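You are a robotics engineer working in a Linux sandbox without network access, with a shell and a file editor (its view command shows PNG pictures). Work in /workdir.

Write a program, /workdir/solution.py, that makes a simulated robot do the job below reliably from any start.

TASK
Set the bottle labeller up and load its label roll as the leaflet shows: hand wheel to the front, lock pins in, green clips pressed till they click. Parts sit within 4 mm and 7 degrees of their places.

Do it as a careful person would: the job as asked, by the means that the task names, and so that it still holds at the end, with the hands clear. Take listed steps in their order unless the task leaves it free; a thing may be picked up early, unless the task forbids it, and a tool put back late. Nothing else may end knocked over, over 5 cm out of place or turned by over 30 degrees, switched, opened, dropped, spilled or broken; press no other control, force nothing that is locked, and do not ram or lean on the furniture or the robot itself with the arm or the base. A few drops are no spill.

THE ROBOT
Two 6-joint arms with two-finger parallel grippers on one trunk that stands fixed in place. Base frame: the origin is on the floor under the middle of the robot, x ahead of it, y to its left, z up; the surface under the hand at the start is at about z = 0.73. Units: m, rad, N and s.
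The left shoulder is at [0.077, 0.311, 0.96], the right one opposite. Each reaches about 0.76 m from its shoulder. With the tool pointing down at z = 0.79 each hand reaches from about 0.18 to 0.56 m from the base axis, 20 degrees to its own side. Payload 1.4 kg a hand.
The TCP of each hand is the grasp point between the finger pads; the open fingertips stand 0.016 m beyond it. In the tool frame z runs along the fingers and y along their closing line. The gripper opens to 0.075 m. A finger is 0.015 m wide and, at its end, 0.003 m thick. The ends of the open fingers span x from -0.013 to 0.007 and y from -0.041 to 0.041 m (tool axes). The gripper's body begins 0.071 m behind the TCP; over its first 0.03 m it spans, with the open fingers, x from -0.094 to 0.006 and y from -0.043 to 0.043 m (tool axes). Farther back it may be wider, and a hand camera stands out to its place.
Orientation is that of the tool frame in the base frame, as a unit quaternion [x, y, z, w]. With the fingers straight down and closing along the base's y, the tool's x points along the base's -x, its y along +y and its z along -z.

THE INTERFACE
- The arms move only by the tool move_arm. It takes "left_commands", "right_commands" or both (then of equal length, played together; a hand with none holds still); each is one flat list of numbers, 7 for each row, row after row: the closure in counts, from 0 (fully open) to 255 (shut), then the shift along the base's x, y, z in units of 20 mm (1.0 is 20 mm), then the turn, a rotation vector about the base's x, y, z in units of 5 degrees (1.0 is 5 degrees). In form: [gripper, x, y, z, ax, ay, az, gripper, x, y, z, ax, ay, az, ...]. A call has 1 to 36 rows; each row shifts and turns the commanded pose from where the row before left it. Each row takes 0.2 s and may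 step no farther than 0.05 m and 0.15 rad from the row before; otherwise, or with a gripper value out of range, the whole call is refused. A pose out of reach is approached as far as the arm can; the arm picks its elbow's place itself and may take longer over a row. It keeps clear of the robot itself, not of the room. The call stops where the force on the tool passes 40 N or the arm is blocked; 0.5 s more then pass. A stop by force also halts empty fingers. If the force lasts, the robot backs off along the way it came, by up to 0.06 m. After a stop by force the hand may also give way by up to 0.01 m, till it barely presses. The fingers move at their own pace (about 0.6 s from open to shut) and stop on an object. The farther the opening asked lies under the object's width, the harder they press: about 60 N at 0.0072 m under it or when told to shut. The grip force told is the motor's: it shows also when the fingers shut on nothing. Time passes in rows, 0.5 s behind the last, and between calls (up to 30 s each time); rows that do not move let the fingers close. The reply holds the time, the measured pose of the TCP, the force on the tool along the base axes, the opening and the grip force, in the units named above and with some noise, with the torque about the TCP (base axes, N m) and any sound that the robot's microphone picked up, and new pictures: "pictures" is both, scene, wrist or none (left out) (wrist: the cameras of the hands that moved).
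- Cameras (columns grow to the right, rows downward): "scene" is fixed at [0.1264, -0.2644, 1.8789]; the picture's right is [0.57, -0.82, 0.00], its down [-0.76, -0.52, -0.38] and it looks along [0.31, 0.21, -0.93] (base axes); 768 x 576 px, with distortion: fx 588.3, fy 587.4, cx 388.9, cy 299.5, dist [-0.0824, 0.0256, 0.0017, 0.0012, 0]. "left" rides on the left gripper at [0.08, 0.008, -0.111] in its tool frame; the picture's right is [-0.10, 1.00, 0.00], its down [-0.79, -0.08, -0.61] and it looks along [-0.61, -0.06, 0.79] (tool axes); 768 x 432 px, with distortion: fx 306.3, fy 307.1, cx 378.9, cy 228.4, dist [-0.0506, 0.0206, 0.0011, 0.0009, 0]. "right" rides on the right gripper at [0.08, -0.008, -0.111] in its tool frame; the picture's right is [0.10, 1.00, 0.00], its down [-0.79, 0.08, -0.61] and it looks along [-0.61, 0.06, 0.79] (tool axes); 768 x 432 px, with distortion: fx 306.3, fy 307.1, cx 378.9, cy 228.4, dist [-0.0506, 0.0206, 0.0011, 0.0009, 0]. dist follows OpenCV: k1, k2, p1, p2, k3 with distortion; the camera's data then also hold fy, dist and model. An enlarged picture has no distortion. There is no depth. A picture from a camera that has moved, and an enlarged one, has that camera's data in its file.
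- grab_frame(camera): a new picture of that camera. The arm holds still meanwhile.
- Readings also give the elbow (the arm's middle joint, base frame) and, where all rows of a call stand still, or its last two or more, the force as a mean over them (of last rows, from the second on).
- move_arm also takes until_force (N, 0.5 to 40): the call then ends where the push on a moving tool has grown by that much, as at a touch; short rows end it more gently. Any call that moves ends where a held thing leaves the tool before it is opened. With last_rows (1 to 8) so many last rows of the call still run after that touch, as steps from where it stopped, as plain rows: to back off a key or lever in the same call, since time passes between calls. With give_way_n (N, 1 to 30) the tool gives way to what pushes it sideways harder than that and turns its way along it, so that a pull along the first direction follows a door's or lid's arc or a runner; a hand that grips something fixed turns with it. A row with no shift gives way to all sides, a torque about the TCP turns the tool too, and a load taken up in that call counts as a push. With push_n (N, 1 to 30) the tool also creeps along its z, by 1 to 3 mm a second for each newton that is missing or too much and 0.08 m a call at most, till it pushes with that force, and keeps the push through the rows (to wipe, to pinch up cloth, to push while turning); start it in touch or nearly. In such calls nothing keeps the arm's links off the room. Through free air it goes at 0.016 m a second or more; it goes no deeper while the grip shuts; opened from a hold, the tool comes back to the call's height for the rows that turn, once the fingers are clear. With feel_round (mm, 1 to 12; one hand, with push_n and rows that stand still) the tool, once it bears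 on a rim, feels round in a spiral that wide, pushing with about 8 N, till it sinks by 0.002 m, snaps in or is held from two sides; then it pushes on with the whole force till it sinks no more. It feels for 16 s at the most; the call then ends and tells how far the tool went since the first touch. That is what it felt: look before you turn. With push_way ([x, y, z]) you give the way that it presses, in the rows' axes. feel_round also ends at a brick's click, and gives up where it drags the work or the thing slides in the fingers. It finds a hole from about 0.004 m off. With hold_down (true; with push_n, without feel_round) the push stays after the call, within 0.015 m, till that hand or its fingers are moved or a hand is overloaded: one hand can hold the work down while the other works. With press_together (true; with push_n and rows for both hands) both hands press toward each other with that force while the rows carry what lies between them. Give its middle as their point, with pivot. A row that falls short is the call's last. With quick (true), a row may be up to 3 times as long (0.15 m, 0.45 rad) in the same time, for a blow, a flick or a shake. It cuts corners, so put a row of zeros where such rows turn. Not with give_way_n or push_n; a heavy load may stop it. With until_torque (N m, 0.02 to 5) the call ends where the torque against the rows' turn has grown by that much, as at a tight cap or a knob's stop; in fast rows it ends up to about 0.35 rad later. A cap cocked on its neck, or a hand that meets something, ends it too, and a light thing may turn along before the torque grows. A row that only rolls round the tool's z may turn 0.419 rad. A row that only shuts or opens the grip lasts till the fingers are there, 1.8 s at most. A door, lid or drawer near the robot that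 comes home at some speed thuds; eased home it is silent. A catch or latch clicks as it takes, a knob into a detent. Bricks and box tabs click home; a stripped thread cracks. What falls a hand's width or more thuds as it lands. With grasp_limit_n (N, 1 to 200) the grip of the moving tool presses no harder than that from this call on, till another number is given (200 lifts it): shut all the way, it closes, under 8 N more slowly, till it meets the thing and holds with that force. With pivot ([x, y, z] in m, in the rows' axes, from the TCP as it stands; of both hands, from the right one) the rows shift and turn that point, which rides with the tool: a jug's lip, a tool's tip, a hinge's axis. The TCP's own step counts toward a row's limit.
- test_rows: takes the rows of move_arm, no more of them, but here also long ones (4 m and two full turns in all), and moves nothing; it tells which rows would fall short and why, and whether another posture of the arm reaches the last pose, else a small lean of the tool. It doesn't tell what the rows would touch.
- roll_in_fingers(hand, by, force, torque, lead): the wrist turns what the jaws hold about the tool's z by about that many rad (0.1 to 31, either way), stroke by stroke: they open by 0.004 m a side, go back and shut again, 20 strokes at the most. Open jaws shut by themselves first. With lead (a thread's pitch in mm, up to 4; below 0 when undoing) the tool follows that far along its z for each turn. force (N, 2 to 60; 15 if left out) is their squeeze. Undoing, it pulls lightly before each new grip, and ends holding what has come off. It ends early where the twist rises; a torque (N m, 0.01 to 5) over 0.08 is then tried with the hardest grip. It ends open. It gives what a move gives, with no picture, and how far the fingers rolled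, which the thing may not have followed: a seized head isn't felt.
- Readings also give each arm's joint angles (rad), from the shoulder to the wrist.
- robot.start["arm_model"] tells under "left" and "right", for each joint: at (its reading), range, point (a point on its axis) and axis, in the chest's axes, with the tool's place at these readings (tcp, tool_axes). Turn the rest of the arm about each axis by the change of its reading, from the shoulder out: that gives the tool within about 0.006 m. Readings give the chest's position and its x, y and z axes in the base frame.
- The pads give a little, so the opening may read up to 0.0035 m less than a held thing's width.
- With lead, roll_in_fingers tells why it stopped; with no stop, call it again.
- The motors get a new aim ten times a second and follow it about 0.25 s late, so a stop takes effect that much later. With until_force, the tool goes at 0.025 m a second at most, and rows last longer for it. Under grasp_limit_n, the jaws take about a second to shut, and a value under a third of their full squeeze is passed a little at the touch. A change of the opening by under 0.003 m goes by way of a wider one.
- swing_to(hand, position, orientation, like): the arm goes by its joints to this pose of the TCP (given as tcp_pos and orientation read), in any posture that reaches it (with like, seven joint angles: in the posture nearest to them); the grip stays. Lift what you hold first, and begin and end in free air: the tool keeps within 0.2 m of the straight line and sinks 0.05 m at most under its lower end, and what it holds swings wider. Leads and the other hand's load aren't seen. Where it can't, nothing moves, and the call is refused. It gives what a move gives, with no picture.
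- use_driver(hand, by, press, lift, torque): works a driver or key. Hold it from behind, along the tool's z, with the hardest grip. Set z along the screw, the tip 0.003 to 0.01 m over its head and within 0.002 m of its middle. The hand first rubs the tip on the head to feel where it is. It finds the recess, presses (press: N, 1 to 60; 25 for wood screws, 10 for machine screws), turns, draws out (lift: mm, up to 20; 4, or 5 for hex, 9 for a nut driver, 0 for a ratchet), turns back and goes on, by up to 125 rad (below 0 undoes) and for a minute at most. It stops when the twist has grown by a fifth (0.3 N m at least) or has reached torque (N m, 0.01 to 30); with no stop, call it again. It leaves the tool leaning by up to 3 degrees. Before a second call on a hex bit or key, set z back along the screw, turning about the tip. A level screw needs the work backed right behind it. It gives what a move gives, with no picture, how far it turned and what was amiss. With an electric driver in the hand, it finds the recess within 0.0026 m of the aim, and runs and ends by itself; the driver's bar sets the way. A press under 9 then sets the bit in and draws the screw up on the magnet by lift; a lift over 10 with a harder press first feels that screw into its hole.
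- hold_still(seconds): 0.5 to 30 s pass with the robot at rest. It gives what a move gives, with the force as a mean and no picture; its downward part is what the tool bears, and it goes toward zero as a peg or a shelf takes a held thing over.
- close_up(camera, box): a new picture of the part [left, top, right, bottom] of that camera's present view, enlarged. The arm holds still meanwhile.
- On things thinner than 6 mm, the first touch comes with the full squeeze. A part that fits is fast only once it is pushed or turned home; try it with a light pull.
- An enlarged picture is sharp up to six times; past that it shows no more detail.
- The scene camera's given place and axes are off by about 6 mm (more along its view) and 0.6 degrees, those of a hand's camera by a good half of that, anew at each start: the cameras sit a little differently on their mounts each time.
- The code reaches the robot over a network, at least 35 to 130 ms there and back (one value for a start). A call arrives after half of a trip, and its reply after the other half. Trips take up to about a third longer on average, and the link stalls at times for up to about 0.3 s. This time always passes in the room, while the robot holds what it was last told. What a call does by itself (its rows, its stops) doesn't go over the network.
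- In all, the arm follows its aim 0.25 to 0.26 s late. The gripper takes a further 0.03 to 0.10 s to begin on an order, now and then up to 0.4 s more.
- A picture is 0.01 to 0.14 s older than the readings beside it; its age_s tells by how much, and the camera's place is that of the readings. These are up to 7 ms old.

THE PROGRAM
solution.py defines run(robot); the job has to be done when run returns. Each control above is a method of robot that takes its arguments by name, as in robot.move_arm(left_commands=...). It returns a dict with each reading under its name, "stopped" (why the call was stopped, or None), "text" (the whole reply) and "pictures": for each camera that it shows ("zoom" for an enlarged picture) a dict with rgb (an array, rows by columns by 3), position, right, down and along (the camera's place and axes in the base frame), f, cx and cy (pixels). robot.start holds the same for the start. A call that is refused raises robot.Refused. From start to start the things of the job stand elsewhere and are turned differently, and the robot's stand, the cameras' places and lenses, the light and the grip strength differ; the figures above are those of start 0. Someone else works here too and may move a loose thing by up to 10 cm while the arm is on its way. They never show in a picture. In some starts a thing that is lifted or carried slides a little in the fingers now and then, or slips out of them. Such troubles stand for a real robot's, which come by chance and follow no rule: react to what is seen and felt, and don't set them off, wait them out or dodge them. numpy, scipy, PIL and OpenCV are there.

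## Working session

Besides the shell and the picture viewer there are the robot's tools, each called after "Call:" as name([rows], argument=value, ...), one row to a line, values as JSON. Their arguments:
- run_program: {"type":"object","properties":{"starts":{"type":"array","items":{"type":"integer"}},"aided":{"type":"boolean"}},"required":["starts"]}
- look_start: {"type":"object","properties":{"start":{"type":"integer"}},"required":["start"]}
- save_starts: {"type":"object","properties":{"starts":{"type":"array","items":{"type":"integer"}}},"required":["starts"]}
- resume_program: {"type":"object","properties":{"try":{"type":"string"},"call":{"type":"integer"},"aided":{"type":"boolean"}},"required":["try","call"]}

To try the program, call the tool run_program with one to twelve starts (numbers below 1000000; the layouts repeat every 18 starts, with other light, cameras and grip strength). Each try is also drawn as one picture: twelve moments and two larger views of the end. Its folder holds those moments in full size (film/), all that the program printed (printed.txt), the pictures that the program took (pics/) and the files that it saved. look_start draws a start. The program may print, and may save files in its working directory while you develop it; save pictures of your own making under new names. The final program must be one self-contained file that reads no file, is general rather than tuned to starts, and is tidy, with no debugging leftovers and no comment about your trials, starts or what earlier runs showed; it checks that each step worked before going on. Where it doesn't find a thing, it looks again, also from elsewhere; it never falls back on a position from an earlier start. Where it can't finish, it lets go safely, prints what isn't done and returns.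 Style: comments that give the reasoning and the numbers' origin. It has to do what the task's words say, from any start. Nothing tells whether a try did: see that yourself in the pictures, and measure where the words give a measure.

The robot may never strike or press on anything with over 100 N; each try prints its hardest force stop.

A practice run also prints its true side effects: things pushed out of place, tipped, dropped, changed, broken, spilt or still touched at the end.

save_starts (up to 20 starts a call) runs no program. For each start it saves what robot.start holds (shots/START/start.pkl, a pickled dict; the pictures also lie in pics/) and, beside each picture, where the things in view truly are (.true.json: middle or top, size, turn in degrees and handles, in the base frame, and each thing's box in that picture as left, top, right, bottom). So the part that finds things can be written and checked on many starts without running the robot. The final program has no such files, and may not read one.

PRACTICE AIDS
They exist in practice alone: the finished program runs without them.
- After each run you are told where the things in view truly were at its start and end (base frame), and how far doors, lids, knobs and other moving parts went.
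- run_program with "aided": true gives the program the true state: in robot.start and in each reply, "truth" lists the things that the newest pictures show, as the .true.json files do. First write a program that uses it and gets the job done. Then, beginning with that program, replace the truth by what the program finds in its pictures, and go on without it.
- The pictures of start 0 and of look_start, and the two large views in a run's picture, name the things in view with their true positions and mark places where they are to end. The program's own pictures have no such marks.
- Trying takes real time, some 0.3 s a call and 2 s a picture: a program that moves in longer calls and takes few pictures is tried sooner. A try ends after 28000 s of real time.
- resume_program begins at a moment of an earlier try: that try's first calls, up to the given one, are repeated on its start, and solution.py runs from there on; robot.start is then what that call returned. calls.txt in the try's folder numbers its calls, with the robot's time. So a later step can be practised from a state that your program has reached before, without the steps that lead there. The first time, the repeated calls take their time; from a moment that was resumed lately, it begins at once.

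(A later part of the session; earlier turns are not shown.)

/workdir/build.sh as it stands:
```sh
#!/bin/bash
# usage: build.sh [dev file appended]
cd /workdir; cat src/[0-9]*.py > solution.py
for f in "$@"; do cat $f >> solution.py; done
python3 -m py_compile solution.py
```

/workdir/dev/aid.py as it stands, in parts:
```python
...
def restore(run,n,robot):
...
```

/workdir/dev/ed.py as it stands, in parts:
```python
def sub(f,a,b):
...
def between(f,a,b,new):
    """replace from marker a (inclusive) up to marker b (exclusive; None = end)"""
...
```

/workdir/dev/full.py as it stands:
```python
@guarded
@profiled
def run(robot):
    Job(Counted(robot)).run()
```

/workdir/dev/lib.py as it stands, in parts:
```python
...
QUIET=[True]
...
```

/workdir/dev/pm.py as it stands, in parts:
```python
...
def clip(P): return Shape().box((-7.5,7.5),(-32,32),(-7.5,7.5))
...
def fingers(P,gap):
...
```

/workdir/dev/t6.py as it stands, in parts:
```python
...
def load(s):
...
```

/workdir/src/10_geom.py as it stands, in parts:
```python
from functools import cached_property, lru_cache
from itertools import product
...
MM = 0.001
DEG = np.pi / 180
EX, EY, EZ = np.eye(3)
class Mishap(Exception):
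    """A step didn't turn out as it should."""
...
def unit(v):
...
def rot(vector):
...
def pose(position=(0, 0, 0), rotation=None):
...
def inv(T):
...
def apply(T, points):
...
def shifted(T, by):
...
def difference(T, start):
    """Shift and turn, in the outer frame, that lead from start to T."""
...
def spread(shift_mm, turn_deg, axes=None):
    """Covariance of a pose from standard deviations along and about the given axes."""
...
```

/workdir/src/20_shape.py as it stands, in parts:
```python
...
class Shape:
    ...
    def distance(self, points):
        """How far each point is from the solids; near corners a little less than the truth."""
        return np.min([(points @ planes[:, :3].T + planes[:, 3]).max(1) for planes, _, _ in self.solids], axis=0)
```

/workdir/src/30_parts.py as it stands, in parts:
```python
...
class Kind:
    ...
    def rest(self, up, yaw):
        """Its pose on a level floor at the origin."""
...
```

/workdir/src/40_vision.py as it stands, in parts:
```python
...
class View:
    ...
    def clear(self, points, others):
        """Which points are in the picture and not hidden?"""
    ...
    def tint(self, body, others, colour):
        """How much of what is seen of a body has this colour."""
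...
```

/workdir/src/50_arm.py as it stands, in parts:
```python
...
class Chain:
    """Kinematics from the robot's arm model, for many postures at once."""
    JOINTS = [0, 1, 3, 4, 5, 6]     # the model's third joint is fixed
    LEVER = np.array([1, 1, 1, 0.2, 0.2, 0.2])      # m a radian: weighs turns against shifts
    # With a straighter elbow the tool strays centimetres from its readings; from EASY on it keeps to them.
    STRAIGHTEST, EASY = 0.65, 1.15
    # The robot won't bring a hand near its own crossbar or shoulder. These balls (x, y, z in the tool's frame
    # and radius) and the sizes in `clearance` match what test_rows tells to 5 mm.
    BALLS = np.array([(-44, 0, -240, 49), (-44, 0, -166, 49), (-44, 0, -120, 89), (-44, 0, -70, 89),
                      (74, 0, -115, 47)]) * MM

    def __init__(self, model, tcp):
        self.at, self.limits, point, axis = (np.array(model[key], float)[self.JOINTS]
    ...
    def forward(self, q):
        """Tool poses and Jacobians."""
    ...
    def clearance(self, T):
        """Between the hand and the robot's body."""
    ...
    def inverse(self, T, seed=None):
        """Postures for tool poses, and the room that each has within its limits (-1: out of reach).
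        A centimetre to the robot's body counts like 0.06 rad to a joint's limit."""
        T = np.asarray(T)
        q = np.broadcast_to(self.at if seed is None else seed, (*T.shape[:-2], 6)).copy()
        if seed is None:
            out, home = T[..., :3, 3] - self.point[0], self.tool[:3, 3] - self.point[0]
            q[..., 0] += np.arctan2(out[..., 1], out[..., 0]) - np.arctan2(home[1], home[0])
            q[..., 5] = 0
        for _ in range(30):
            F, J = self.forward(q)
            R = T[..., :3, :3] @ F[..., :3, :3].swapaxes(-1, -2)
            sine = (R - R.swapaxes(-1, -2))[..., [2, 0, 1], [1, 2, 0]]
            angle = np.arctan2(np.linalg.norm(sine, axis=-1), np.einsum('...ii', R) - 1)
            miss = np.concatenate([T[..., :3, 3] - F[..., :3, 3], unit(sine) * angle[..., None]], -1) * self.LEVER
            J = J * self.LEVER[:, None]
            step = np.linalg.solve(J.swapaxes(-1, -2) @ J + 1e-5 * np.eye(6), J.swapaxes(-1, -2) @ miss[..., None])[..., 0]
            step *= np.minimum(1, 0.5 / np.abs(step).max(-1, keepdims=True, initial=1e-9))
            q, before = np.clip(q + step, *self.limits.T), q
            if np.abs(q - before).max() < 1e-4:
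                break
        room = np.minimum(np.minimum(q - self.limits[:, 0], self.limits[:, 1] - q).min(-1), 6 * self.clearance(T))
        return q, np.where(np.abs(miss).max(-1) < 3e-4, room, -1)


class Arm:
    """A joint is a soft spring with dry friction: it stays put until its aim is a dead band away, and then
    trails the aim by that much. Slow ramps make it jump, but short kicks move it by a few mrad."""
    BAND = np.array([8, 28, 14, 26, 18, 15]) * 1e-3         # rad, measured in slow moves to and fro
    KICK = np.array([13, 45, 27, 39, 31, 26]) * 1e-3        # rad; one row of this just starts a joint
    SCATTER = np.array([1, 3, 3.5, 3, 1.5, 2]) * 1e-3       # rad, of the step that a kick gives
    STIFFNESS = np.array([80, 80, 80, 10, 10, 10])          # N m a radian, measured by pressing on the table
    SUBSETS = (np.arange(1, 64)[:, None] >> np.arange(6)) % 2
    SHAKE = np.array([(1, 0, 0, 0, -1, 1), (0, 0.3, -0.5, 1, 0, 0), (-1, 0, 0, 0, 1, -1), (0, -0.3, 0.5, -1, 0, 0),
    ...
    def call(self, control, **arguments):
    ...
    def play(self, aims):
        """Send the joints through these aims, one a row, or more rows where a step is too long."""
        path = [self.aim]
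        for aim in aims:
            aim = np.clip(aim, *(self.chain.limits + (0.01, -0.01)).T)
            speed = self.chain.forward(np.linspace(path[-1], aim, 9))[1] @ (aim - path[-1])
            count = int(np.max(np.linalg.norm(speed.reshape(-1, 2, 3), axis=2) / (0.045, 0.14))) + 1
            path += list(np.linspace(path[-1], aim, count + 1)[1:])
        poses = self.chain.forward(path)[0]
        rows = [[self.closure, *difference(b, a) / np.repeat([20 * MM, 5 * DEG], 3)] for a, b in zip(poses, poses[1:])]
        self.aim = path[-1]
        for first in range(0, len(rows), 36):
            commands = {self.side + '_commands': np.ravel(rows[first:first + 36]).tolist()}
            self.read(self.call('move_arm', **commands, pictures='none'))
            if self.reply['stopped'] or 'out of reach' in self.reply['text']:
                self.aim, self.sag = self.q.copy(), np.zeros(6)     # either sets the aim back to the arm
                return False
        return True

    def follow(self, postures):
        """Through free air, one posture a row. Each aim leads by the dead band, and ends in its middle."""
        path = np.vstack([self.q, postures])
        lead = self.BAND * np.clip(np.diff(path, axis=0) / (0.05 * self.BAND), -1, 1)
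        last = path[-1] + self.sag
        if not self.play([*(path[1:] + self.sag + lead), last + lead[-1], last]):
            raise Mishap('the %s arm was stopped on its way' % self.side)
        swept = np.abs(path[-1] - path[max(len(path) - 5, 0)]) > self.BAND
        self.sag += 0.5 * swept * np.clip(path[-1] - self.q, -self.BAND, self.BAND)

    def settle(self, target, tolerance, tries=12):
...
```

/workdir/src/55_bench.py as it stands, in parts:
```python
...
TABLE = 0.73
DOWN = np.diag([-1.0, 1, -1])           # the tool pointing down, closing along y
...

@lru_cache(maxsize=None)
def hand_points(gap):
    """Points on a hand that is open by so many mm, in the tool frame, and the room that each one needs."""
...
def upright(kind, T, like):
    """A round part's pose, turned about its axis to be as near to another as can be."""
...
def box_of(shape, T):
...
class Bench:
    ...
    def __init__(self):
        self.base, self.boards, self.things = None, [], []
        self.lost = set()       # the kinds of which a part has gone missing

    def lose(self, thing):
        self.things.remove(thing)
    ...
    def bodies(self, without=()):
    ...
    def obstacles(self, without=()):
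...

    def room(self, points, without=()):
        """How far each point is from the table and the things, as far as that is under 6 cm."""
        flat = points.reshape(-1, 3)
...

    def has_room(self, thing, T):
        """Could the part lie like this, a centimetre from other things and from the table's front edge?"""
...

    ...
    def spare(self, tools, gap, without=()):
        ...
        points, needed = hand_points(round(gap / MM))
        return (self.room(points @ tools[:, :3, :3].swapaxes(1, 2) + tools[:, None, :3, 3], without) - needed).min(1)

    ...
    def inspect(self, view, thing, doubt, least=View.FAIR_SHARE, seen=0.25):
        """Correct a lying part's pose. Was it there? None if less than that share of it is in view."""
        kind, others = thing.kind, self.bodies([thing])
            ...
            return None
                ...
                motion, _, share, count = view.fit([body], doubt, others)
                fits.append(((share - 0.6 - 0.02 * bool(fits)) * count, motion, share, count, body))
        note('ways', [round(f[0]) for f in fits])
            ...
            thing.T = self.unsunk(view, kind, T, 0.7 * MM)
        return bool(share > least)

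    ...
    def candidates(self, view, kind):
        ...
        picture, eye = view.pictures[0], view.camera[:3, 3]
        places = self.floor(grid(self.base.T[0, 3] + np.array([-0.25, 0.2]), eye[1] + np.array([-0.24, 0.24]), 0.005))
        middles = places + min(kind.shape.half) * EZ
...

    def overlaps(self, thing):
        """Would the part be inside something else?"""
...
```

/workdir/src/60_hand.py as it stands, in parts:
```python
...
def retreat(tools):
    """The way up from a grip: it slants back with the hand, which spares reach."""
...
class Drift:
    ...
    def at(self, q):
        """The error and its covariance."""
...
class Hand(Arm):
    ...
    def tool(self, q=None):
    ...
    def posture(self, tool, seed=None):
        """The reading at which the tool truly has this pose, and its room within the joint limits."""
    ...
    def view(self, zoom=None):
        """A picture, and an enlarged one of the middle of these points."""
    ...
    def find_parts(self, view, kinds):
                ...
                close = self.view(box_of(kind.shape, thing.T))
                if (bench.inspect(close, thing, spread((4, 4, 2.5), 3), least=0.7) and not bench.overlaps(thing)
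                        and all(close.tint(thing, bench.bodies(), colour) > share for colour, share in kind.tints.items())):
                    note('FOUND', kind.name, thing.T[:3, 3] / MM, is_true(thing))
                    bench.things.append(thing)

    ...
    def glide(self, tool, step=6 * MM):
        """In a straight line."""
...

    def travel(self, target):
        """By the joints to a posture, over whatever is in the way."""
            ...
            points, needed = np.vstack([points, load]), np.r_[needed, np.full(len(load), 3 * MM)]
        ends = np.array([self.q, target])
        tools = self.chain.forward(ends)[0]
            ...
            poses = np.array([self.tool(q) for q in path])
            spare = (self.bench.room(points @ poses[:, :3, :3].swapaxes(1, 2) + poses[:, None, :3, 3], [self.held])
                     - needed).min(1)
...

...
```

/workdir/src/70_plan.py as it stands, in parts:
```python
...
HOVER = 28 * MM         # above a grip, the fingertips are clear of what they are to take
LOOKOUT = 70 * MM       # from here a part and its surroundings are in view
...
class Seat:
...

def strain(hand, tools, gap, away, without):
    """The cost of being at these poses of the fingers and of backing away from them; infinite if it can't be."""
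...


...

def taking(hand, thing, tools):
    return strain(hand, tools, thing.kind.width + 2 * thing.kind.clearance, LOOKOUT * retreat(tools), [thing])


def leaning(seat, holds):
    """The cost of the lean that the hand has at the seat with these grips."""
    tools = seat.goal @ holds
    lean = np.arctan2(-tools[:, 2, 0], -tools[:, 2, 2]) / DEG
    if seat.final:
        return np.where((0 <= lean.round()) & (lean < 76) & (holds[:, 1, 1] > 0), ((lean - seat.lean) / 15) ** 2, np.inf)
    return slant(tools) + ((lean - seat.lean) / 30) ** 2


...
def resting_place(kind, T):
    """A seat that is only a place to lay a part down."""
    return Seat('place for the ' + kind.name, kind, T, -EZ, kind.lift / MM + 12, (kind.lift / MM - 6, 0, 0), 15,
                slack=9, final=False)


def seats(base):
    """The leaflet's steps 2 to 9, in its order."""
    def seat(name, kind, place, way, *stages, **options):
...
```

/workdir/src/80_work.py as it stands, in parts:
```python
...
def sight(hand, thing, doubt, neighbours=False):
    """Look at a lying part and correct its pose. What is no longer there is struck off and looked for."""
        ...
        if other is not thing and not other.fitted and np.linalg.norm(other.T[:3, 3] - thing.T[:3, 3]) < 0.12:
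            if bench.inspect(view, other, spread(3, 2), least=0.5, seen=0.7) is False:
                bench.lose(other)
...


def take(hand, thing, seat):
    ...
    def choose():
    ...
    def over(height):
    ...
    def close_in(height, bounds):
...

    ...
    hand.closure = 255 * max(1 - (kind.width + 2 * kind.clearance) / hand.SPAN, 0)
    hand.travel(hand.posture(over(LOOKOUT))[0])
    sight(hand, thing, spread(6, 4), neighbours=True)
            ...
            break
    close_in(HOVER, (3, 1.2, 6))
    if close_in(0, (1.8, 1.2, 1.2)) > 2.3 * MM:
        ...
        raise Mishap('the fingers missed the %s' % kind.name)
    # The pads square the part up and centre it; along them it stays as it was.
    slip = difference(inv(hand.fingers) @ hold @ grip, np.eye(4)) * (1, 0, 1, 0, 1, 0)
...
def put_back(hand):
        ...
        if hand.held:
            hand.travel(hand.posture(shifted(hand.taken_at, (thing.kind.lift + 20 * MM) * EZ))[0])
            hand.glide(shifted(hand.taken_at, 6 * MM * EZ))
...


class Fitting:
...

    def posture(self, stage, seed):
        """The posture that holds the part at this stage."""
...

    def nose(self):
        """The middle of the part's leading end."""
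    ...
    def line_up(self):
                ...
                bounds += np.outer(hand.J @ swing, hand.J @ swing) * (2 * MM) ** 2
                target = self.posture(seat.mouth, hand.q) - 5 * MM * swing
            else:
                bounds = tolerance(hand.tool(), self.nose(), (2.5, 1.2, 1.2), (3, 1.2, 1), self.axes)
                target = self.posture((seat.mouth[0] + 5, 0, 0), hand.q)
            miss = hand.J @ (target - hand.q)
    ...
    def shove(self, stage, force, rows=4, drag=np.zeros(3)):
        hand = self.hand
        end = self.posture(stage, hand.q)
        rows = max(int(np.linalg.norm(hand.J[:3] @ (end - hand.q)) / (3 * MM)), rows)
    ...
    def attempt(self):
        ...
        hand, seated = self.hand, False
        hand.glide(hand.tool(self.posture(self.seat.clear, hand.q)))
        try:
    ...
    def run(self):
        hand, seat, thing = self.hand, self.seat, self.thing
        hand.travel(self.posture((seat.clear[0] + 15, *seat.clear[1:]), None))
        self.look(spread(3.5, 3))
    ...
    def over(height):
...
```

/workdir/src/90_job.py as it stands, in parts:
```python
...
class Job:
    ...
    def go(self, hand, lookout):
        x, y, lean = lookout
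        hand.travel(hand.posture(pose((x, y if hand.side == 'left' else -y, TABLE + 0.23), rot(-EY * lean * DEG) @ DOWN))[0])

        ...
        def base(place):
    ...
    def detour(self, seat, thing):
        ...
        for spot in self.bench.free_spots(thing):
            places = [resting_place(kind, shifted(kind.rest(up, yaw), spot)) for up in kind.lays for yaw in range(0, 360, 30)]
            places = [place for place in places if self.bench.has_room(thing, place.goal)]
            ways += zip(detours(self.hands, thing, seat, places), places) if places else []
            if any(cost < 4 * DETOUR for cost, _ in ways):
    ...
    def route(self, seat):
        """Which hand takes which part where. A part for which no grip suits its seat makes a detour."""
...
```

```bash
cd /workdir; python3 dev/tile.py /tmp/a.png 3 0.62 1.0 runs/030_start3/s0{64,65,70,86,87,88,89,90,91,92,93,95}.jpg; sed -n 650,670p runs/030_start3/calls.txt
```

```text
650 846.8 s close_up
651 878.6 s move_arm
652 878.7 s grab_frame
653 878.9 s close_up
654 884.2 s move_arm
655 884.3 s grab_frame
656 884.4 s close_up
657 892.2 s move_arm
658 894.5 s move_arm
659 928.3 s move_arm
660 928.4 s grab_frame
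661 928.5 s close_up
662 932.9 s move_arm
663 933.0 s grab_frame
664 933.1 s close_up
665 939.5 s move_arm
666 941.7 s move_arm
667 946.9 s move_arm
668 947.0 s grab_frame
669 947.1 s close_up
670 951.2 s move_arm
```

View /tmp/a.png

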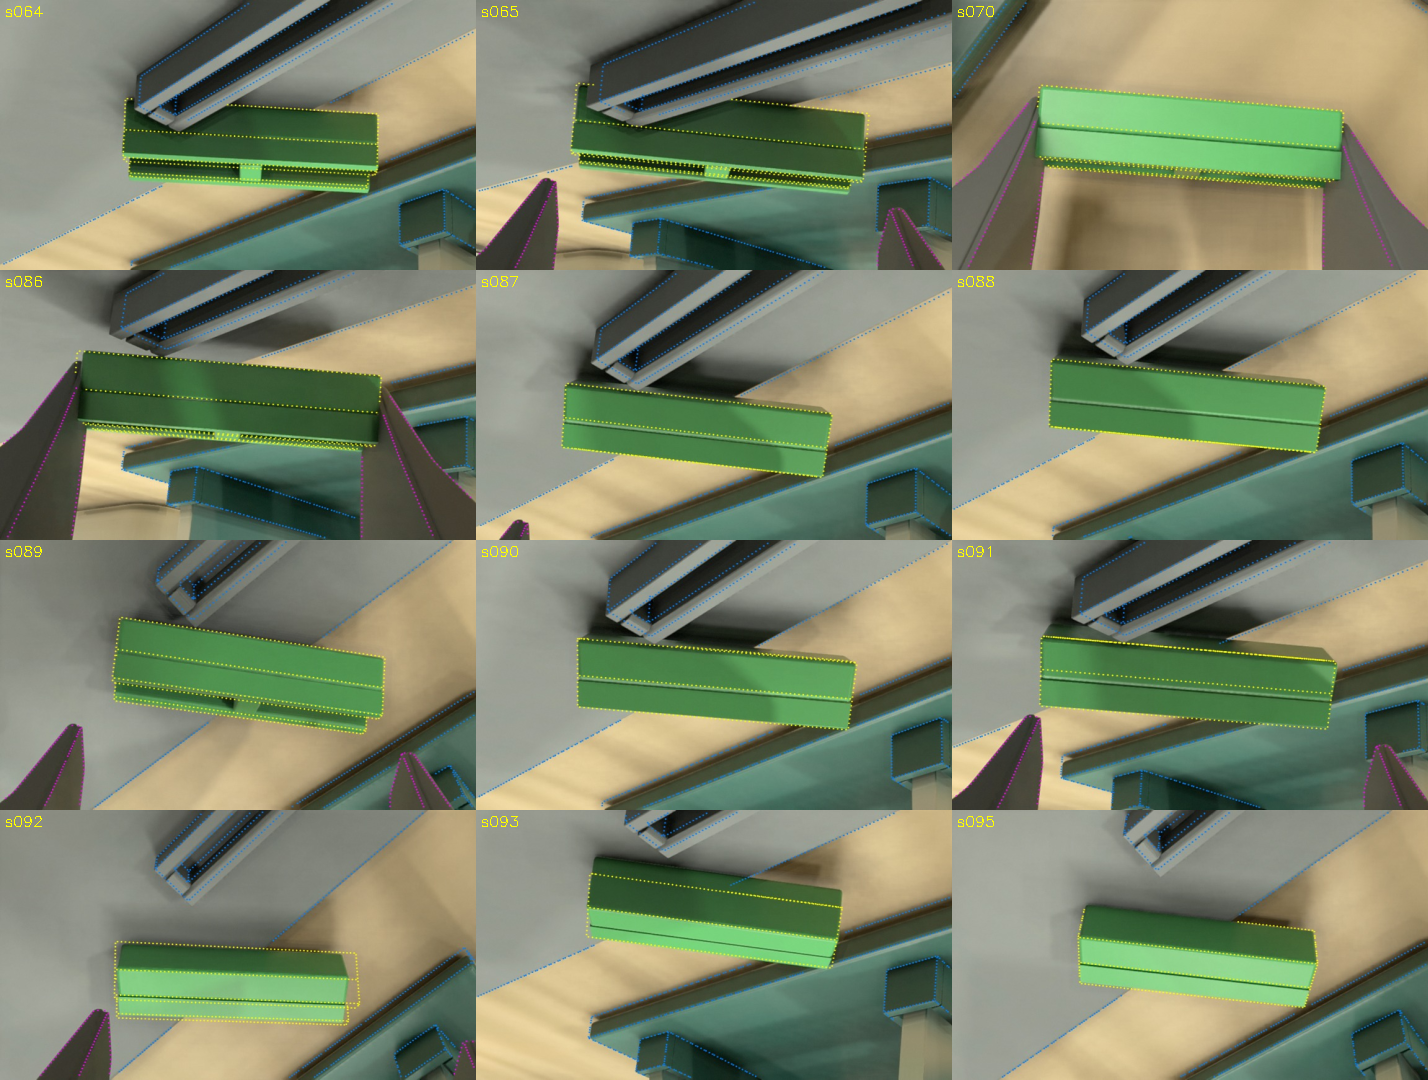

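```bash
cd /workdir; cat dev/ed.py; cd dev; cat > t21.py <<'E'
from lib import *
import cProfile,pstats
class R: pass
r=R(); r.start=pickle.load(open('../shots/3/start.pkl','rb')); r.Refused=Exception
j=restore(sys.argv[1],int(sys.argv[2]),r)
S=seats(j.bench.base.T); QUIET[0]=False
p=cProfile.Profile(); p.enable()
try: w=j.route(S[int(sys.argv[3])]); print(w[0].side,w[2].goal)
except Mishap as e: print(e)
p.disable(); pstats.Stats(p).sort_stats('cumtime').print_stats(16)
E
python3 t21.py 030_start3 657 6 | cut -c1-150
```

```text
def sub(f,a,b):
    f='/workdir/'+f; s=open(f).read(); assert s.count(a)==1,(f,a,s.count(a)); open(f,'w').write(s.replace(a,b))
def between(f,a,b,new):
    """replace from marker a (inclusive) up to marker b (exclusive; None = end)"""
    f='/workdir/'+f; s=open(f).read(); assert s.count(a)==1,(f,a,s.count(a)); i=s.index(a); j=len(s) if b is None else s.index(b,i+len(a)); open(f,'w').write(s[:i]+new+s[j:])
route front clip 15.75 right place for the green clip
right [[ 0.   0.9 -0.5  0.4]
 [-0.   0.5  0.9 -0.3]
 [ 1.   0.   0.   0.7]
 [ 0.   0.   0.   1. ]]
         1527835 function calls (1527805 primitive calls) in 77.278 seconds

   Ordered by: cumulative time
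   List reduced from 285 to 16 due to restriction <16>

   ncalls  tottime  percall  cumtime  percall filename:lineno(function)
        1    0.000    0.000   77.277   77.277 /workdir/src/90_job.py:102(route)
        2    0.000    0.000   77.165   38.582 /workdir/src/90_job.py:107(<genexpr>)
        1    0.001    0.001   77.165   77.165 /workdir/src/90_job.py:87(detour)
       35    0.257    0.007   76.778    2.194 /workdir/src/70_plan.py:47(strain)
        3    0.010    0.003   76.028   25.343 /workdir/src/70_plan.py:133(detours)
        7    0.000    0.000   74.174   10.596 /workdir/src/70_plan.py:93(taking)
       92    2.038    0.022   59.422    0.646 /workdir/src/55_bench.py:107(spare)
       92    9.883    0.107   57.353    0.623 /workdir/src/55_bench.py:83(room)
     2856   17.835    0.006   33.533    0.012 /workdir/src/20_shape.py:137(distance)
    32125   21.194    0.001   21.194    0.001 {method 'reduce' of 'numpy.ufunc' objects}
    21104    0.031    0.000   14.058    0.001 {method 'max' of 'numpy.ndarray' objects}
      198    2.246    0.011   12.588    0.064 /workdir/src/50_arm.py:47(inverse)
     3000    8.752    0.003    8.753    0.003 /workdir/src/10_geom.py:49(apply)
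     2223    7.780    0.003    8.561    0.004 /workdir/src/50_arm.py:25(forward)
     1472    0.009    0.000    5.306    0.004 {method 'all' of 'numpy.ndarray' objects}
```

```bash
cd /workdir; PYTHONPATH=dev python3 - <<'E'
from ed import *
sub('src/20_shape.py','''        return np.min([(points @ planes[:, :3].T + planes[:, 3]).max(1) for planes, _, _ in self.solids], axis=0)''',
'''        return reduce(np.minimum, ((planes[:, :3] @ points.T + planes[:, 3:]).max(0) for planes, _, _ in self.solids))''')
sub('src/10_geom.py','import cached_property, lru_cache','import cached_property, lru_cache, reduce')
between('src/55_bench.py','    def room(self, points, without=()):','    def has_room','''    def room(self, points, without, reach):
        """How far each point is from the table and the things, as far as that is within the reach."""
        flat = points.reshape(-1, 3)
        x, y, z = np.ascontiguousarray(flat.T)
        room = np.minimum(z - TABLE, reach)
        for body in self.obstacles(without):
            box = box_of(body.shape, body.T)
            low, high = box.min(0) - reach, box.max(0) + reach
            near = np.flatnonzero((z < high[2]) & (low[0] < x) & (x < high[0]) & (low[1] < y) & (y < high[1]))
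            if len(near):
                room[near] = np.minimum(room[near], body.shape.distance(apply(inv(body.T), flat[near])))
        return room.reshape(points.shape[:-1])

''')
sub('src/55_bench.py','''        return (self.room(points @ tools[:, :3, :3].swapaxes(1, 2) + tools[:, None, :3, 3], without) - needed).min(1)''',
'''        return (self.room(points @ tools[:, :3, :3].swapaxes(1, 2) + tools[:, None, :3, 3], without, 0.017) - needed).min(1)''')
sub('src/60_hand.py','poses[:, None, :3, 3], [self.held])','poses[:, None, :3, 3], [self.held], 0.04)')
sub('src/50_arm.py','''            q[..., 0] += np.arctan2(out[..., 1], out[..., 0]) - np.arctan2(home[1], home[0])
''','''            q[..., 0] += self.axis[0, 2] * (np.arctan2(out[..., 1], out[..., 0]) - np.arctan2(home[1], home[0]))
''')
E
cd dev; python3 t21.py 030_start3 657 6 | cut -c1-150; python3 - <<'E'
from lib import *
class R: pass
r=R(); r.start=pickle.load(open('../shots/3/start.pkl','rb')); j=Job(r)
for h in j.hands: print(h.chain.axis, h.chain.at)
for h in j.hands:
  for lo in (*j.LOOKOUTS,(0.38,0.02,15),(0.4,0,20),(0.36,0,10)):
    x,y,lean=lo
    q,room=h.posture(pose((x, y if h.side == 'left' else -y, TABLE + 0.23), rot(-EY * lean * DEG) @ DOWN))
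    print(h.side,lo,q,room)
E
```

```text
route front clip 15.75 right place for the green clip
right [[ 0.   0.9 -0.5  0.4]
 [-0.   0.5  0.9 -0.3]
 [ 1.   0.   0.   0.7]
 [ 0.   0.   0.   1. ]]
         1510667 function calls (1510637 primitive calls) in 25.235 seconds

   Ordered by: cumulative time
   List reduced from 286 to 16 due to restriction <16>

   ncalls  tottime  percall  cumtime  percall filename:lineno(function)
        1    0.000    0.000   25.235   25.235 /workdir/src/90_job.py:102(route)
        2    0.000    0.000   25.149   12.574 /workdir/src/90_job.py:107(<genexpr>)
        1    0.000    0.000   25.149   25.149 /workdir/src/90_job.py:87(detour)
       35    0.253    0.007   24.947    0.713 /workdir/src/70_plan.py:47(strain)
        3    0.011    0.004   24.538    8.179 /workdir/src/70_plan.py:133(detours)
        7    0.000    0.000   23.897    3.414 /workdir/src/70_plan.py:93(taking)
      198    2.302    0.012   12.693    0.064 /workdir/src/50_arm.py:47(inverse)
     2223    7.800    0.004    8.583    0.004 /workdir/src/50_arm.py:25(forward)
       92    2.223    0.024    7.532    0.082 /workdir/src/55_bench.py:110(spare)
       92    2.060    0.022    5.279    0.057 /workdir/src/55_bench.py:83(room)
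    58197    0.203    0.000    3.540    0.000 /workdir/src/10_geom.py:68(moved)
    58197    0.520    0.000    3.338    0.000 /workdir/src/10_geom.py:57(twist)
     1737    0.003    0.000    2.756    0.002 /workdir/src/20_shape.py:137(distance)
     1737    0.058    0.000    2.753    0.002 {built-in method _functools.reduce}
    13327    2.414    0.000    2.695    0.000 /workdir/src/20_shape.py:139(<genexpr>)
    59054    0.077    0.000    2.279    0.000 /workdir/src/10_geom.py:29(rot)


[[ 0.  0.  1.]
 [-0.  1.  0.]
 [-0.  1.  0.]
 [-0.  1.  0.]
 [-1. -0. -0.]
 [ 0.  0. -1.]] [ 0.  -0.1  1.9  1.3  1.6  0. ]
[[ 0.   0.  -1. ]
 [ 0.8  0.6  0. ]
 [ 0.8  0.6  0. ]
 [ 0.8  0.6  0. ]
 [ 0.6 -0.8  0. ]
 [-0.   0.   1. ]] [0.9 0.5 1.3 1.4 1.6 0.9]
right (0.27, 0.4, 19) [-0.5 -0.3  2.1  1.   1.4 -0.4] 0.3738209808255344
right (0.27, 0.14, 19) [ 0.7 -0.1  2.   1.   1.8  0.7] 0.5405434552465473
right (0.3, 0.28, 3) [0.1 0.  1.9 1.2 1.6 0.1] 0.3444678366515299
right (0.42, 0.42, 12) [-0.3  0.4  1.4  1.1  1.5 -0.3] 0.4044548614203889
right (0.4, 0.16, 15) [0.4 0.3 1.5 1.1 1.7 0.4] 0.4829552786208189
right (0.42, 0, 5) [0.7 1.  0.7 1.5 1.6 0.7] -1.0
right (0.3, 0.58, 15) [-0.9  0.3  1.5  1.1  1.4 -0.8] 0.4003098149637967
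right (0.38, 0.02, 15) [0.7 0.6 1.2 1.2 1.7 0.7] 0.3259084464805737
right (0.4, 0, 20) [0.7 0.6 1.1 1.2 1.8 0.7] 0.3603902824883938
right (0.36, 0, 10) [0.8 0.6 1.1 1.3 1.7 0.8] 0.2097719181524056
left (0.27, 0.4, 19) [-0.5 -0.3  2.1  1.   1.4 -0.4] 0.3750995984770546
left (0.27, 0.14, 19) [ 0.7 -0.1  2.   1.   1.8  0.7] 0.5401552738313918
left (0.3, 0.28, 3) [0.1 0.  1.9 1.2 1.6 0.1] 0.3440462229201404
left (0.42, 0.42, 12) [-0.3  0.4  1.4  1.1  1.5 -0.3] 0.40354925154591514
left (0.4, 0.16, 15) [0.4 0.3 1.5 1.1 1.7 0.4] 0.48216430283444756
left (0.42, 0, 5) [0.7 1.  0.7 1.5 1.6 0.7] -1.0
left (0.3, 0.58, 15) [-0.9  0.3  1.5  1.1  1.4 -0.8] 0.3995814918217182
left (0.38, 0.02, 15) [0.7 0.6 1.2 1.2 1.7 0.7] 0.32494500333696963
left (0.4, 0, 20) [0.7 0.6 1.1 1.2 1.8 0.7] 0.3593020676739267
left (0.36, 0, 10) [0.8 0.6 1.1 1.3 1.7 0.8] 0.2087778598472083
```

```bash
cd /workdir; PYTHONPATH=dev python3 - <<'E'
from ed import *
between('src/50_arm.py','        q = np.broadcast_to(self.at if seed','        for _ in range(30):','''        q = np.broadcast_to(self.MIDDLE if seed is None else seed, (*T.shape[:-2], 6)).copy()
        if seed is None:
            out = T[..., :3, 3] - self.point[0]
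            q[..., 0] = self.axis[0, 2] * np.arctan2(out[..., 1], out[..., 0])
''')
sub('src/50_arm.py','''    # With a straighter elbow''','''    MIDDLE = np.array([0, 0.4, 1.7, 0.9, 1.6, 0])   # a posture with the hand over the table
    # With a straighter elbow''')
sub('src/50_arm.py','''            if self.reply['stopped'] or 'out of reach' in self.reply['text']:
                self.aim, self.sag = self.q.copy(), np.zeros(6)     # either sets the aim back to the arm
                return False
        return True
''','''            if self.reply['stopped'] or 'out of reach' in self.reply['text']:
                self.start_afresh()
                return False
        return True

    def start_afresh(self):
        """A stop sets the robot's aim back to the arm. A pose out of reach leaves it at an unknown place
        nearby, and as rows are relative, all later aims would be off: so it is set outright."""
        self.aim, self.sag = self.q.copy(), np.zeros(6)
        if not self.reply['stopped']:
            with suppress(self.robot.Refused):
                self.read(self.call('swing_to', hand=self.side, position=self.T[:3, 3].tolist(),
                                    orientation=Rotation.from_matrix(self.T[:3, :3]).as_quat().tolist(),
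                                    like=np.insert(self.aim, 2, 0).tolist()))
''')
sub('src/10_geom.py','from functools import','from contextlib import suppress\nfrom functools import')

# travel takes a pose and checks it
between('src/60_hand.py','    def travel(self, target):','        ends = np.array','''    def travel(self, tool):
        """By the joints to a pose, over whatever is in the way."""
        target = self.posture(tool)[0]
        if (np.linalg.norm(difference(self.tool(target), tool) * Chain.LEVER) > 0.03
                or self.bench.spare(tool[None] @ self.fingers, self.gap, [self.held])[0] < -0.015):
            raise Mishap('the %s hand can\\'t get to where it should be' % self.side)
        points, needed = hand_points(round(self.gap / MM))
        if self.held:
            load = apply(self.hold, self.held.shape.corners[::3])
            points, needed = np.vstack([points, load]), np.r_[needed, np.full(len(load), 3 * MM)]
''')
sub('src/90_job.py',"hand.travel(hand.posture(pose((x, y if hand.side == 'left' else -y, TABLE + 0.23), rot(-EY * lean * DEG) @ DOWN))[0])",
"hand.travel(pose((x, y if hand.side == 'left' else -y, TABLE + 0.23), rot(-EY * lean * DEG) @ DOWN))")
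sub('src/90_job.py','(0.42, 0, 5)','(0.38, 0.02, 15)')
between('src/80_work.py','    hand.travel(hand.posture(over(LOOKOUT))[0])','    close_in(HOVER, (3','''    hand.travel(over(LOOKOUT))
    sight(hand, thing, spread(6, 4), neighbours=True)
    for _ in range(3):
        grip = choose()
        hand.travel(over(HOVER))
        sight(hand, thing, spread(2.5, 2))
        if np.linalg.norm(difference(hand.tool(), over(HOVER)) * Chain.LEVER) < 0.02:
            break
    else:
        raise Mishap('the %s looks different each time' % kind.name)
    hand.bench.misses.append(thing.T @ grip)        # unless it succeeds
''')
sub('src/80_work.py','''    # The pads square the part up''','''    hand.bench.misses.pop()
    # The pads square the part up''')
sub('src/80_work.py','hand.travel(hand.posture(shifted(hand.taken_at, (thing.kind.lift + 20 * MM) * EZ))[0])','hand.travel(shifted(hand.taken_at, (thing.kind.lift + 20 * MM) * EZ))')
between('src/80_work.py','    def posture(self, stage, seed):','    def nose(self):','''    def tool(self, stage):
        """The tool's pose that holds the part at this stage."""
        hand, T = self.hand, self.seat.at(*stage)
        return upright(self.thing.kind, T, T @ hand.grip @ inv(hand.fingers) @ hand.hold) @ inv(hand.hold)

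    def posture(self, stage):
        return self.hand.posture(self.tool(stage), self.hand.q)[0]

''')
sub('src/80_work.py','self.posture(seat.mouth, hand.q)','self.posture(seat.mouth)')
sub('src/80_work.py','self.posture((seat.mouth[0] + 5, 0, 0), hand.q)','self.posture((seat.mouth[0] + 5, 0, 0))')
sub('src/80_work.py','self.posture(stage, hand.q)','self.posture(stage)')
sub('src/80_work.py','hand.glide(hand.tool(self.posture(self.seat.clear, hand.q)))','hand.glide(self.tool(self.seat.clear))')
sub('src/80_work.py','hand.travel(self.posture((seat.clear[0] + 15, *seat.clear[1:]), None))','hand.travel(self.tool((seat.clear[0] + 15, *seat.clear[1:])))')
sub('src/55_bench.py','''        self.lost = set()       # the kinds of which a part has gone missing
''','''        self.lost = set()       # the kinds of which a part has gone missing
        self.misses = []        # poses of the fingers at which they failed to take a part
''')
sub('src/55_bench.py','0.02 * bool(fits)','0.05 * bool(fits)')
sub('src/55_bench.py','np.array([-0.25, 0.2])','np.array([-0.25, 0.165])')
sub('src/70_plan.py','slack=9, final=False','slack=13, final=False')
between('src/70_plan.py','def strain(hand','@lru_cache','''def cramp(bench, tools, gap, without):
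    """The cost of the lack of room at these poses of the fingers."""
    spare = bench.spare(tools, gap, without) / MM if len(tools) else np.zeros(0)
    return np.where(spare < -2.5, np.inf, 0.05 * np.maximum(3 - spare, 0) ** 2)


def strain(hand, tools, gap, away, without):
    """The cost of being at these poses of the fingers and of backing away from them; infinite if it can't be."""
    cost = np.zeros(len(tools))
    for share in (0, 1, 0.4, 0.12, 0.25) if np.any(away) else (0,):
        poses = tools.copy()
        poses[:, :3, 3] += share * away
        open_ = np.isfinite(cost)
        cost[open_] += cramp(hand.bench, poses[open_], gap, without)
        open_ = np.isfinite(cost)
        if open_.any():
            ideal, _ = hand.chain.inverse(poses[open_])
            error = hand.drift.at(np.median(ideal, axis=0))[0]
            read = poses[open_] @ inv(hand.fingers)
            read[:, :3, :3], read[:, :3, 3] = rot(-error[3:]) @ read[:, :3, :3], read[:, :3, 3] - error[:3]
            q, room = hand.chain.inverse(read, ideal)
            elbow = np.minimum(q[:, 2], ideal[:, 2] + 0.15)
            cost[open_] += np.where(room < 0.1, np.inf, 8 * np.maximum(0.3 - room, 0)
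                                    + 15 * np.maximum(Chain.EASY - elbow, 0) ** 2)
    return cost


''')
between('src/70_plan.py','def taking(hand','def leaning','''def taking(hand, thing, tools):
    kind = thing.kind
    cost = strain(hand, tools, kind.width + 2 * kind.clearance, LOOKOUT * retreat(tools), [thing])
    cost[np.isfinite(cost)] += cramp(hand.bench, tools[np.isfinite(cost)], kind.width, [thing])
    for miss in hand.bench.misses:      # within 4 mm and 8 degrees of a grip that failed
        cost += 2 * (np.abs((tools - miss)[:, :3] / (0.14, 0.14, 0.14, 4 * MM)).max((1, 2)) < 1)
    return cost


''')
sub('src/90_job.py','''            places = [resting_place(kind, shifted(kind.rest(up, yaw), spot)) for up in kind.lays for yaw in range(0, 360, 30)]
''','''            places = [resting_place(kind, shifted(kind.rest(up, yaw), spot))
                      for up in kind.lays for yaw in range(0, 30 if up is kind.axis else 360, 30)]
''')
sub('src/60_hand.py','''                if (bench.inspect(close, thing, spread((4, 4, 2.5), 3), least=0.7) and not bench.overlaps(thing)
                        and all(close.tint(thing, bench.bodies(), colour) > share for colour, share in kind.tints.items())):
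''','''                match = bench.inspect(close, thing, spread((4, 4, 2.5), 3), least=0.7)
                tinted = [close.tint(thing, bench.bodies(), colour) > share for colour, share in kind.tints.items()]
                # If the edges match very well, one of a part's colours will do: the others may face away.
                if match and (all(tinted) or match > 0.88 and any(tinted)) and not bench.overlaps(thing):
''')
sub('src/55_bench.py','''        """Correct a lying part's pose. Was it there? None if less than that share of it is in view."""''',
'''        """Correct a lying part's pose. Returns the share of its edges that match, 0 if that is less than
        `least`, or None if less of it than `seen` is in view."""''')
sub('src/55_bench.py','return bool(share > least)','return share if share > least else 0')
sub('src/80_work.py','seen=0.7) is False:','seen=0.7) == 0:')
E
grep -n "travel(\|\.posture(" src/*.py | grep -v "def "; cd dev; sed -i "s/^S=seats/j.bench.misses=[]; S=seats/" t21.py; python3 t21.py 030_start3 657 6 | cut -c1-150|head -16; python3 t12.py 1 8 9 7 11 0
```

```text
src/60_hand.py:166:        end = self.chain.forward(self.posture(tool, self.q)[0])[0]
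src/60_hand.py:172:        target = self.posture(tool)[0]
src/80_work.py:53:        done = hand.settle(hand.posture(over(height), hand.q)[0],
src/80_work.py:63:    hand.travel(over(LOOKOUT))
src/80_work.py:67:        hand.travel(over(HOVER))
src/80_work.py:104:            hand.travel(shifted(hand.taken_at, (thing.kind.lift + 20 * MM) * EZ))
src/80_work.py:124:        return self.hand.posture(self.tool(stage), self.hand.q)[0]
src/80_work.py:160:                target = self.posture(seat.mouth) - 5 * MM * swing
src/80_work.py:163:                target = self.posture((seat.mouth[0] + 5, 0, 0))
src/80_work.py:184:        end = self.posture(stage)
src/80_work.py:254:        hand.travel(self.tool((seat.clear[0] + 15, *seat.clear[1:])))
src/80_work.py:291:    hand.settle(hand.posture(over(5 * MM), hand.q)[0], tolerance(over(0), top, (1.2, 3, 2), 3, axes))
src/80_work.py:293:        hand.shove(np.linspace(hand.q, hand.posture(over(-1 * MM), hand.q)[0], 4), -force * EZ, top, shake=0)
src/90_job.py:19:        hand.travel(pose((x, y if hand.side == 'left' else -y, TABLE + 0.23), rot(-EY * lean * DEG) @ DOWN))
route front clip 17.30 right place for the green clip
right [[ 0.   0.9 -0.5  0.4]
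 [-0.   0.5  0.9 -0.3]
 [ 1.   0.   0.   0.7]
 [ 0.   0.   0.   1. ]]
         559271 function calls (559241 primitive calls) in 28.026 seconds

   Ordered by: cumulative time
   List reduced from 285 to 16 due to restriction <16>

   ncalls  tottime  percall  cumtime  percall filename:lineno(function)
        1    0.000    0.000   28.025   28.025 /workdir/src/90_job.py:103(route)
        2    0.000    0.000   27.937   13.968 /workdir/src/90_job.py:108(<genexpr>)
        1    0.001    0.001   27.937   27.937 /workdir/src/90_job.py:87(detour)
        3    0.011    0.004   27.217    9.072 /workdir/src/70_plan.py:144(detours)
       35    0.036    0.001   27.002    0.771 /workdir/src/70_plan.py:53(strain)
8 label roll [1. 0. 0.] 271 [ 385. -136.] r c3.9 pick-35 put55 1s
9 label roll [1. 0. 0.] 284 [352. -37.] l c2.6 pick-40 put50 1s
17 label roll [1. 0. 0.] 145 [ 338. -190.] r c1.3 pick-45 put45 0s
2 spool [1. 0. 0.] 270 [349. -12.] l c1.3 pick-45 put45 1s
2 spool [1. 0. 0.] 186 [326.  99.] l c1.3 pick-45 put45 1s
17 spool [1. 0. 0.] 280 [396. 334.] l c1.4 pick-45 put45 2s
7 inner disc [1. 0. 0.] 316 [ 376. -181.] r c4.8 pick-40 put50 2s
0 inner disc [1. 0. 0.] 64 [ 365. -395.] r c8.9 pick-25 put65 1s
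11 inner disc [1. 0. 0.] 262 [361. -41.] r c7.2 pick-30 put60 1s
4 left lock pin [1. 0. 0.] 102 [ 354. -150.] r c7.5 pick-30 put60 1s
16 left lock pin [1. 0. 0.] 347 [ 366. -164.] r c4.5 pick5 put5 [[380. -25.] up[1. 0. 0.]] r c9.3 pick-30 put60 4s
10 left lock pin [1. 0. 0.] 305 [327. 187.] l c4.4 pick15 put15 [[380. -25.] up[1. 0. 0.]] r c9.3 pick-30 put60 3s
12 rear side plate [1. 0. 0.] 188 [353. -84.] l c4.6 pick15 put15 [[360. -75.] up[1. 0. 0.]] r c6.8 pick-40 put50 [[360.  -0.] up[0. 0. 1.]] r c7.5 pick20 put20 9s
12 rear side plate [1. 0. 0.] 29 [348.  61.] l c16.9 pick35 put-55 [[360.  -0.] up[0. 0. 1.]] r c0.0 pick30 put30 2s
5 rear side plate [-1. -0. -0.] 178 [383. -17.] l c14.1 pick35 put-55 [[360. -50.] up[0. 0. 1.]] l c0.0 pick15 put15 [[360.  25.] up[0. 0. 1.]] r c0.0 pick30 put30 6s
```

```bash
cd /workdir; PYTHONPATH=dev python3 - <<'E'
from ed import *
between('src/50_arm.py','        T = np.asarray(T)\n','class Arm:','''        shape, T = np.shape(T)[:-2], np.reshape(T, (-1, 4, 4))
        q = np.broadcast_to(self.MIDDLE if seed is None else seed, (len(T), 6)).copy()
        if seed is None:
            out = T[:, :3, 3] - self.point[0]
            q[:, 0] = self.axis[0, 2] * np.arctan2(out[:, 1], out[:, 0])
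        miss, live = np.zeros_like(q), np.arange(len(T))
        for _ in range(30):
            F, J = self.forward(q[live])
            R = T[live, :3, :3] @ F[:, :3, :3].swapaxes(1, 2)
            sine = (R - R.swapaxes(1, 2))[:, [2, 0, 1], [1, 2, 0]]
            angle = np.arctan2(np.linalg.norm(sine, axis=1), np.einsum('nii->n', R) - 1)
            miss[live] = np.hstack([T[live, :3, 3] - F[:, :3, 3], unit(sine) * angle[:, None]]) * self.LEVER
            J = J * self.LEVER[:, None]
            step = np.linalg.solve(J.swapaxes(1, 2) @ J + 1e-5 * np.eye(6), J.swapaxes(1, 2) @ miss[live, :, None])[..., 0]
            step *= np.minimum(1, 0.5 / np.abs(step).max(1, keepdims=True, initial=1e-9))
            before = q[live]
            q[live] = np.clip(before + step, *self.limits.T)
            live = live[np.abs(q[live] - before).max(1) > 1e-4]
            if not len(live):
                break
        room = np.minimum(np.minimum(q - self.limits[:, 0], self.limits[:, 1] - q).min(1), 6 * self.clearance(T))
        return q.reshape(*shape, 6), np.where(np.abs(miss).max(1) < 3e-4, room, -1).reshape(shape)


''')
E
cd dev; python3 t21.py 030_start3 657 6 | cut -c1-150|head -7; ls ../runs/030_start4/film; (python3 t1.py 0 1 2 3 4 5 6 7 8 > /tmp/t1a.txt &  python3 t1.py 9 10 11 12 13 14 15 16 17 > /tmp/t1b.txt; wait; cat /tmp/t1a.txt /tmp/t1b.txt)
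```

```text
route front clip 17.30 right place for the green clip
right [[ 0.   0.9 -0.5  0.4]
 [-0.   0.5  0.9 -0.3]
 [ 1.   0.   0.   0.7]
 [ 0.   0.   0.   1. ]]
         583681 function calls (583651 primitive calls) in 21.414 seconds

00_0s.png
01_62s.png
02_146s.png
03_236s.png
04_383s.png
05_601s.png
06_915s.png
07_1127s.png
08_1386s.png
09_1728s.png
10_2360s.png
11_2659s.png
0 rpl:0.0/30 rpl:0.0/30 rro:0.0/30 rro:0.0/30 rpl:0.0/25 rcl:1.1/35 rcl:0.9/30 ldi:1.1/35 lro:0.3/20 lsp:1.0/25 ldi:0.0/30 lpi:0.0/30 lpi:0.0/30 4s
1 rpl:0.0/30 rpl:0.0/30 rro:0.0/30 rro:0.1/25 rpl:0.0/25 rcl:1.1/35 rcl:3.0/25 ldi:0.4/40 lro:0.0/30 lsp:0.0/30 ldi:0.0/30 lpi:0.0/30 lpi:0.0/30 3s
2 rpl:0.0/30 rpl:0.0/30 rro:0.4/30 rro:5.4/10 rpl:0.0/25 rcl:1.2/35 rcl:1.0/30 ldi:0.6/35 lro:0.0/30 lsp:0.0/30 ldi:0.0/30 lpi:0.0/30 lpi:0.0/30 6s
3 rpl:0.0/30 rpl:0.2/35 rro:1.4/30 rro:0.0/30 rpl:0.0/25 rcl:0.1/30 rcl:0.6/35 ldi:0.2/40 lro:0.0/30 rsp:0.0/30 ldi:0.0/30 lpi:0.1/30 lpi:1.7/45 9s
4 rpl:0.0/30 rpl:0.0/30 rro:0.0/25 rro:0.0/30 rpl:0.0/25 rcl:1.1/35 rcl:0.9/30 ldi:0.2/40 lro:0.0/30 lsp:2.2/20 ldi:0.0/30 lpi:0.0/30 lpi:0.0/30 3s
5 rpl:0.0/30 rpl:0.2/35 rro:0.0/30 rro:0.0/30 rpl:0.0/25 rcl:0.1/30 rcl:1.0/30 ldi:0.2/40 lro:0.0/30 lsp:6.9/40 ldi:0.0/30 lpi:0.1/30 lpi:1.7/45 10s
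6 rpl:0.0/30 rpl:0.0/30 rro:0.0/30 rro:9.2/10 rpl:0.0/25 rcl:1.2/35 rcl:1.0/30 ldi:0.7/40 lro:0.0/25 lsp:2.3/25 ldi:0.5/20 lpi:0.0/30 lpi:0.0/30 8s
7 rpl:0.0/30 rpl:0.0/30 rro:0.0/30 rro:0.0/25 rpl:0.0/25 rcl:1.1/35 rcl:0.9/30 ldi:0.7/35 lro:0.0/30 lsp:3.0/20 ldi:0.0/30 lpi:0.0/30 lpi:0.0/30 4s
8 rpl:0.2/35 rpl:0.0/30 rro:0.0/25 rro:0.0/30 rpl:0.0/25 rcl:1.6/40 rcl:0.9/30 ldi:0.4/40 lro:0.0/30 lsp:1.5/15 ldi:0.0/30 lpi:0.0/30 lpi:0.0/30 3s
9 rpl:0.2/35 rpl:0.0/30 rro:0.0/25 rro:0.0/30 rpl:0.0/25 rcl:1.6/40 rcl:0.1/30 ldi:0.2/40 lro:0.0/30 lsp:1.1/35 ldi:0.0/30 lpi:0.0/30 lpi:0.0/30 4s
10 rpl:0.0/30 rpl:0.0/30 rro:0.0/30 rro:0.0/30 rpl:0.0/25 rcl:0.9/35 rcl:0.3/20 ldi:0.2/40 lro:0.0/30 lsp:0.1/25 ldi:0.0/30 lpi:0.0/30 lpi:0.0/30 3s
11 rpl:0.0/30 rpl:0.0/30 rro:0.0/30 rro:4.2/10 rpl:0.0/25 rcl:1.1/35 rcl:0.3/20 ldi:0.6/35 lro:0.0/30 lsp:0.1/25 ldi:0.0/30 lpi:0.0/30 lpi:0.0/30 5s
12 rpl:0.0/30 rpl:0.0/30 rro:1.8/25 rro:0.3/30 rpl:0.0/25 rcl:0.9/30 rcl:0.9/30 ldi:0.2/40 lro:0.0/25 lsp:0.2/35 ldi:0.0/30 lpi:0.0/30 lpi:0.3/35 5s
13 rpl:0.0/30 rpl:0.1/30 rro:0.0/30 [shift right [ 0.4 -0.1  0.8] 120 4s] rro:0.3/20 rpl:0.0/25 rcl:1.0/30 rcl:1.0/30 ldi:0.6/35 lro:0.0/30 lsp:1.3/45 ldi:0.0/30 lpi:0.1/30 lpi:1.7/45 12s
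14 rpl:0.0/30 rpl:0.0/30 rro:0.0/30 rro:0.0/30 rpl:0.0/25 rcl:1.2/35 rcl:1.6/25 ldi:0.2/40 lro:0.0/30 lsp:3.1/5 ldi:0.1/25 lpi:0.0/30 lpi:0.0/30 4s
15 rpl:0.0/30 rpl:0.1/30 rro:1.1/25 rro:0.0/30 rpl:0.0/25 rcl:1.7/30 rcl:0.3/20 ldi:0.2/40 lro:0.0/30 lsp:0.2/35 ldi:0.0/30 lpi:0.0/30 lpi:0.3/35 4s
16 rpl:0.0/30 rpl:0.0/30 rro:1.6/20 rro:0.2/25 rpl:0.0/25 rcl:0.3/35 rcl:0.9/30 ldi:0.2/40 lro:0.0/30 lsp:0.1/25 ldi:0.0/30 lpi:0.0/30 lpi:0.0/30 3s
17 rpl:0.0/30 rpl:0.6/40 rro:0.0/30 rro:0.0/30 rpl:0.0/25 rcl:0.1/30 rcl:1.0/30 ldi:0.6/35 lro:0.0/30 lsp:1.4/45 ldi:0.0/30 lpi:0.1/30 lpi:1.7/45 9s
```

```bash
cd /workdir; ./build.sh dev/aid.py dev/full.py
```

```text
(no output)
```

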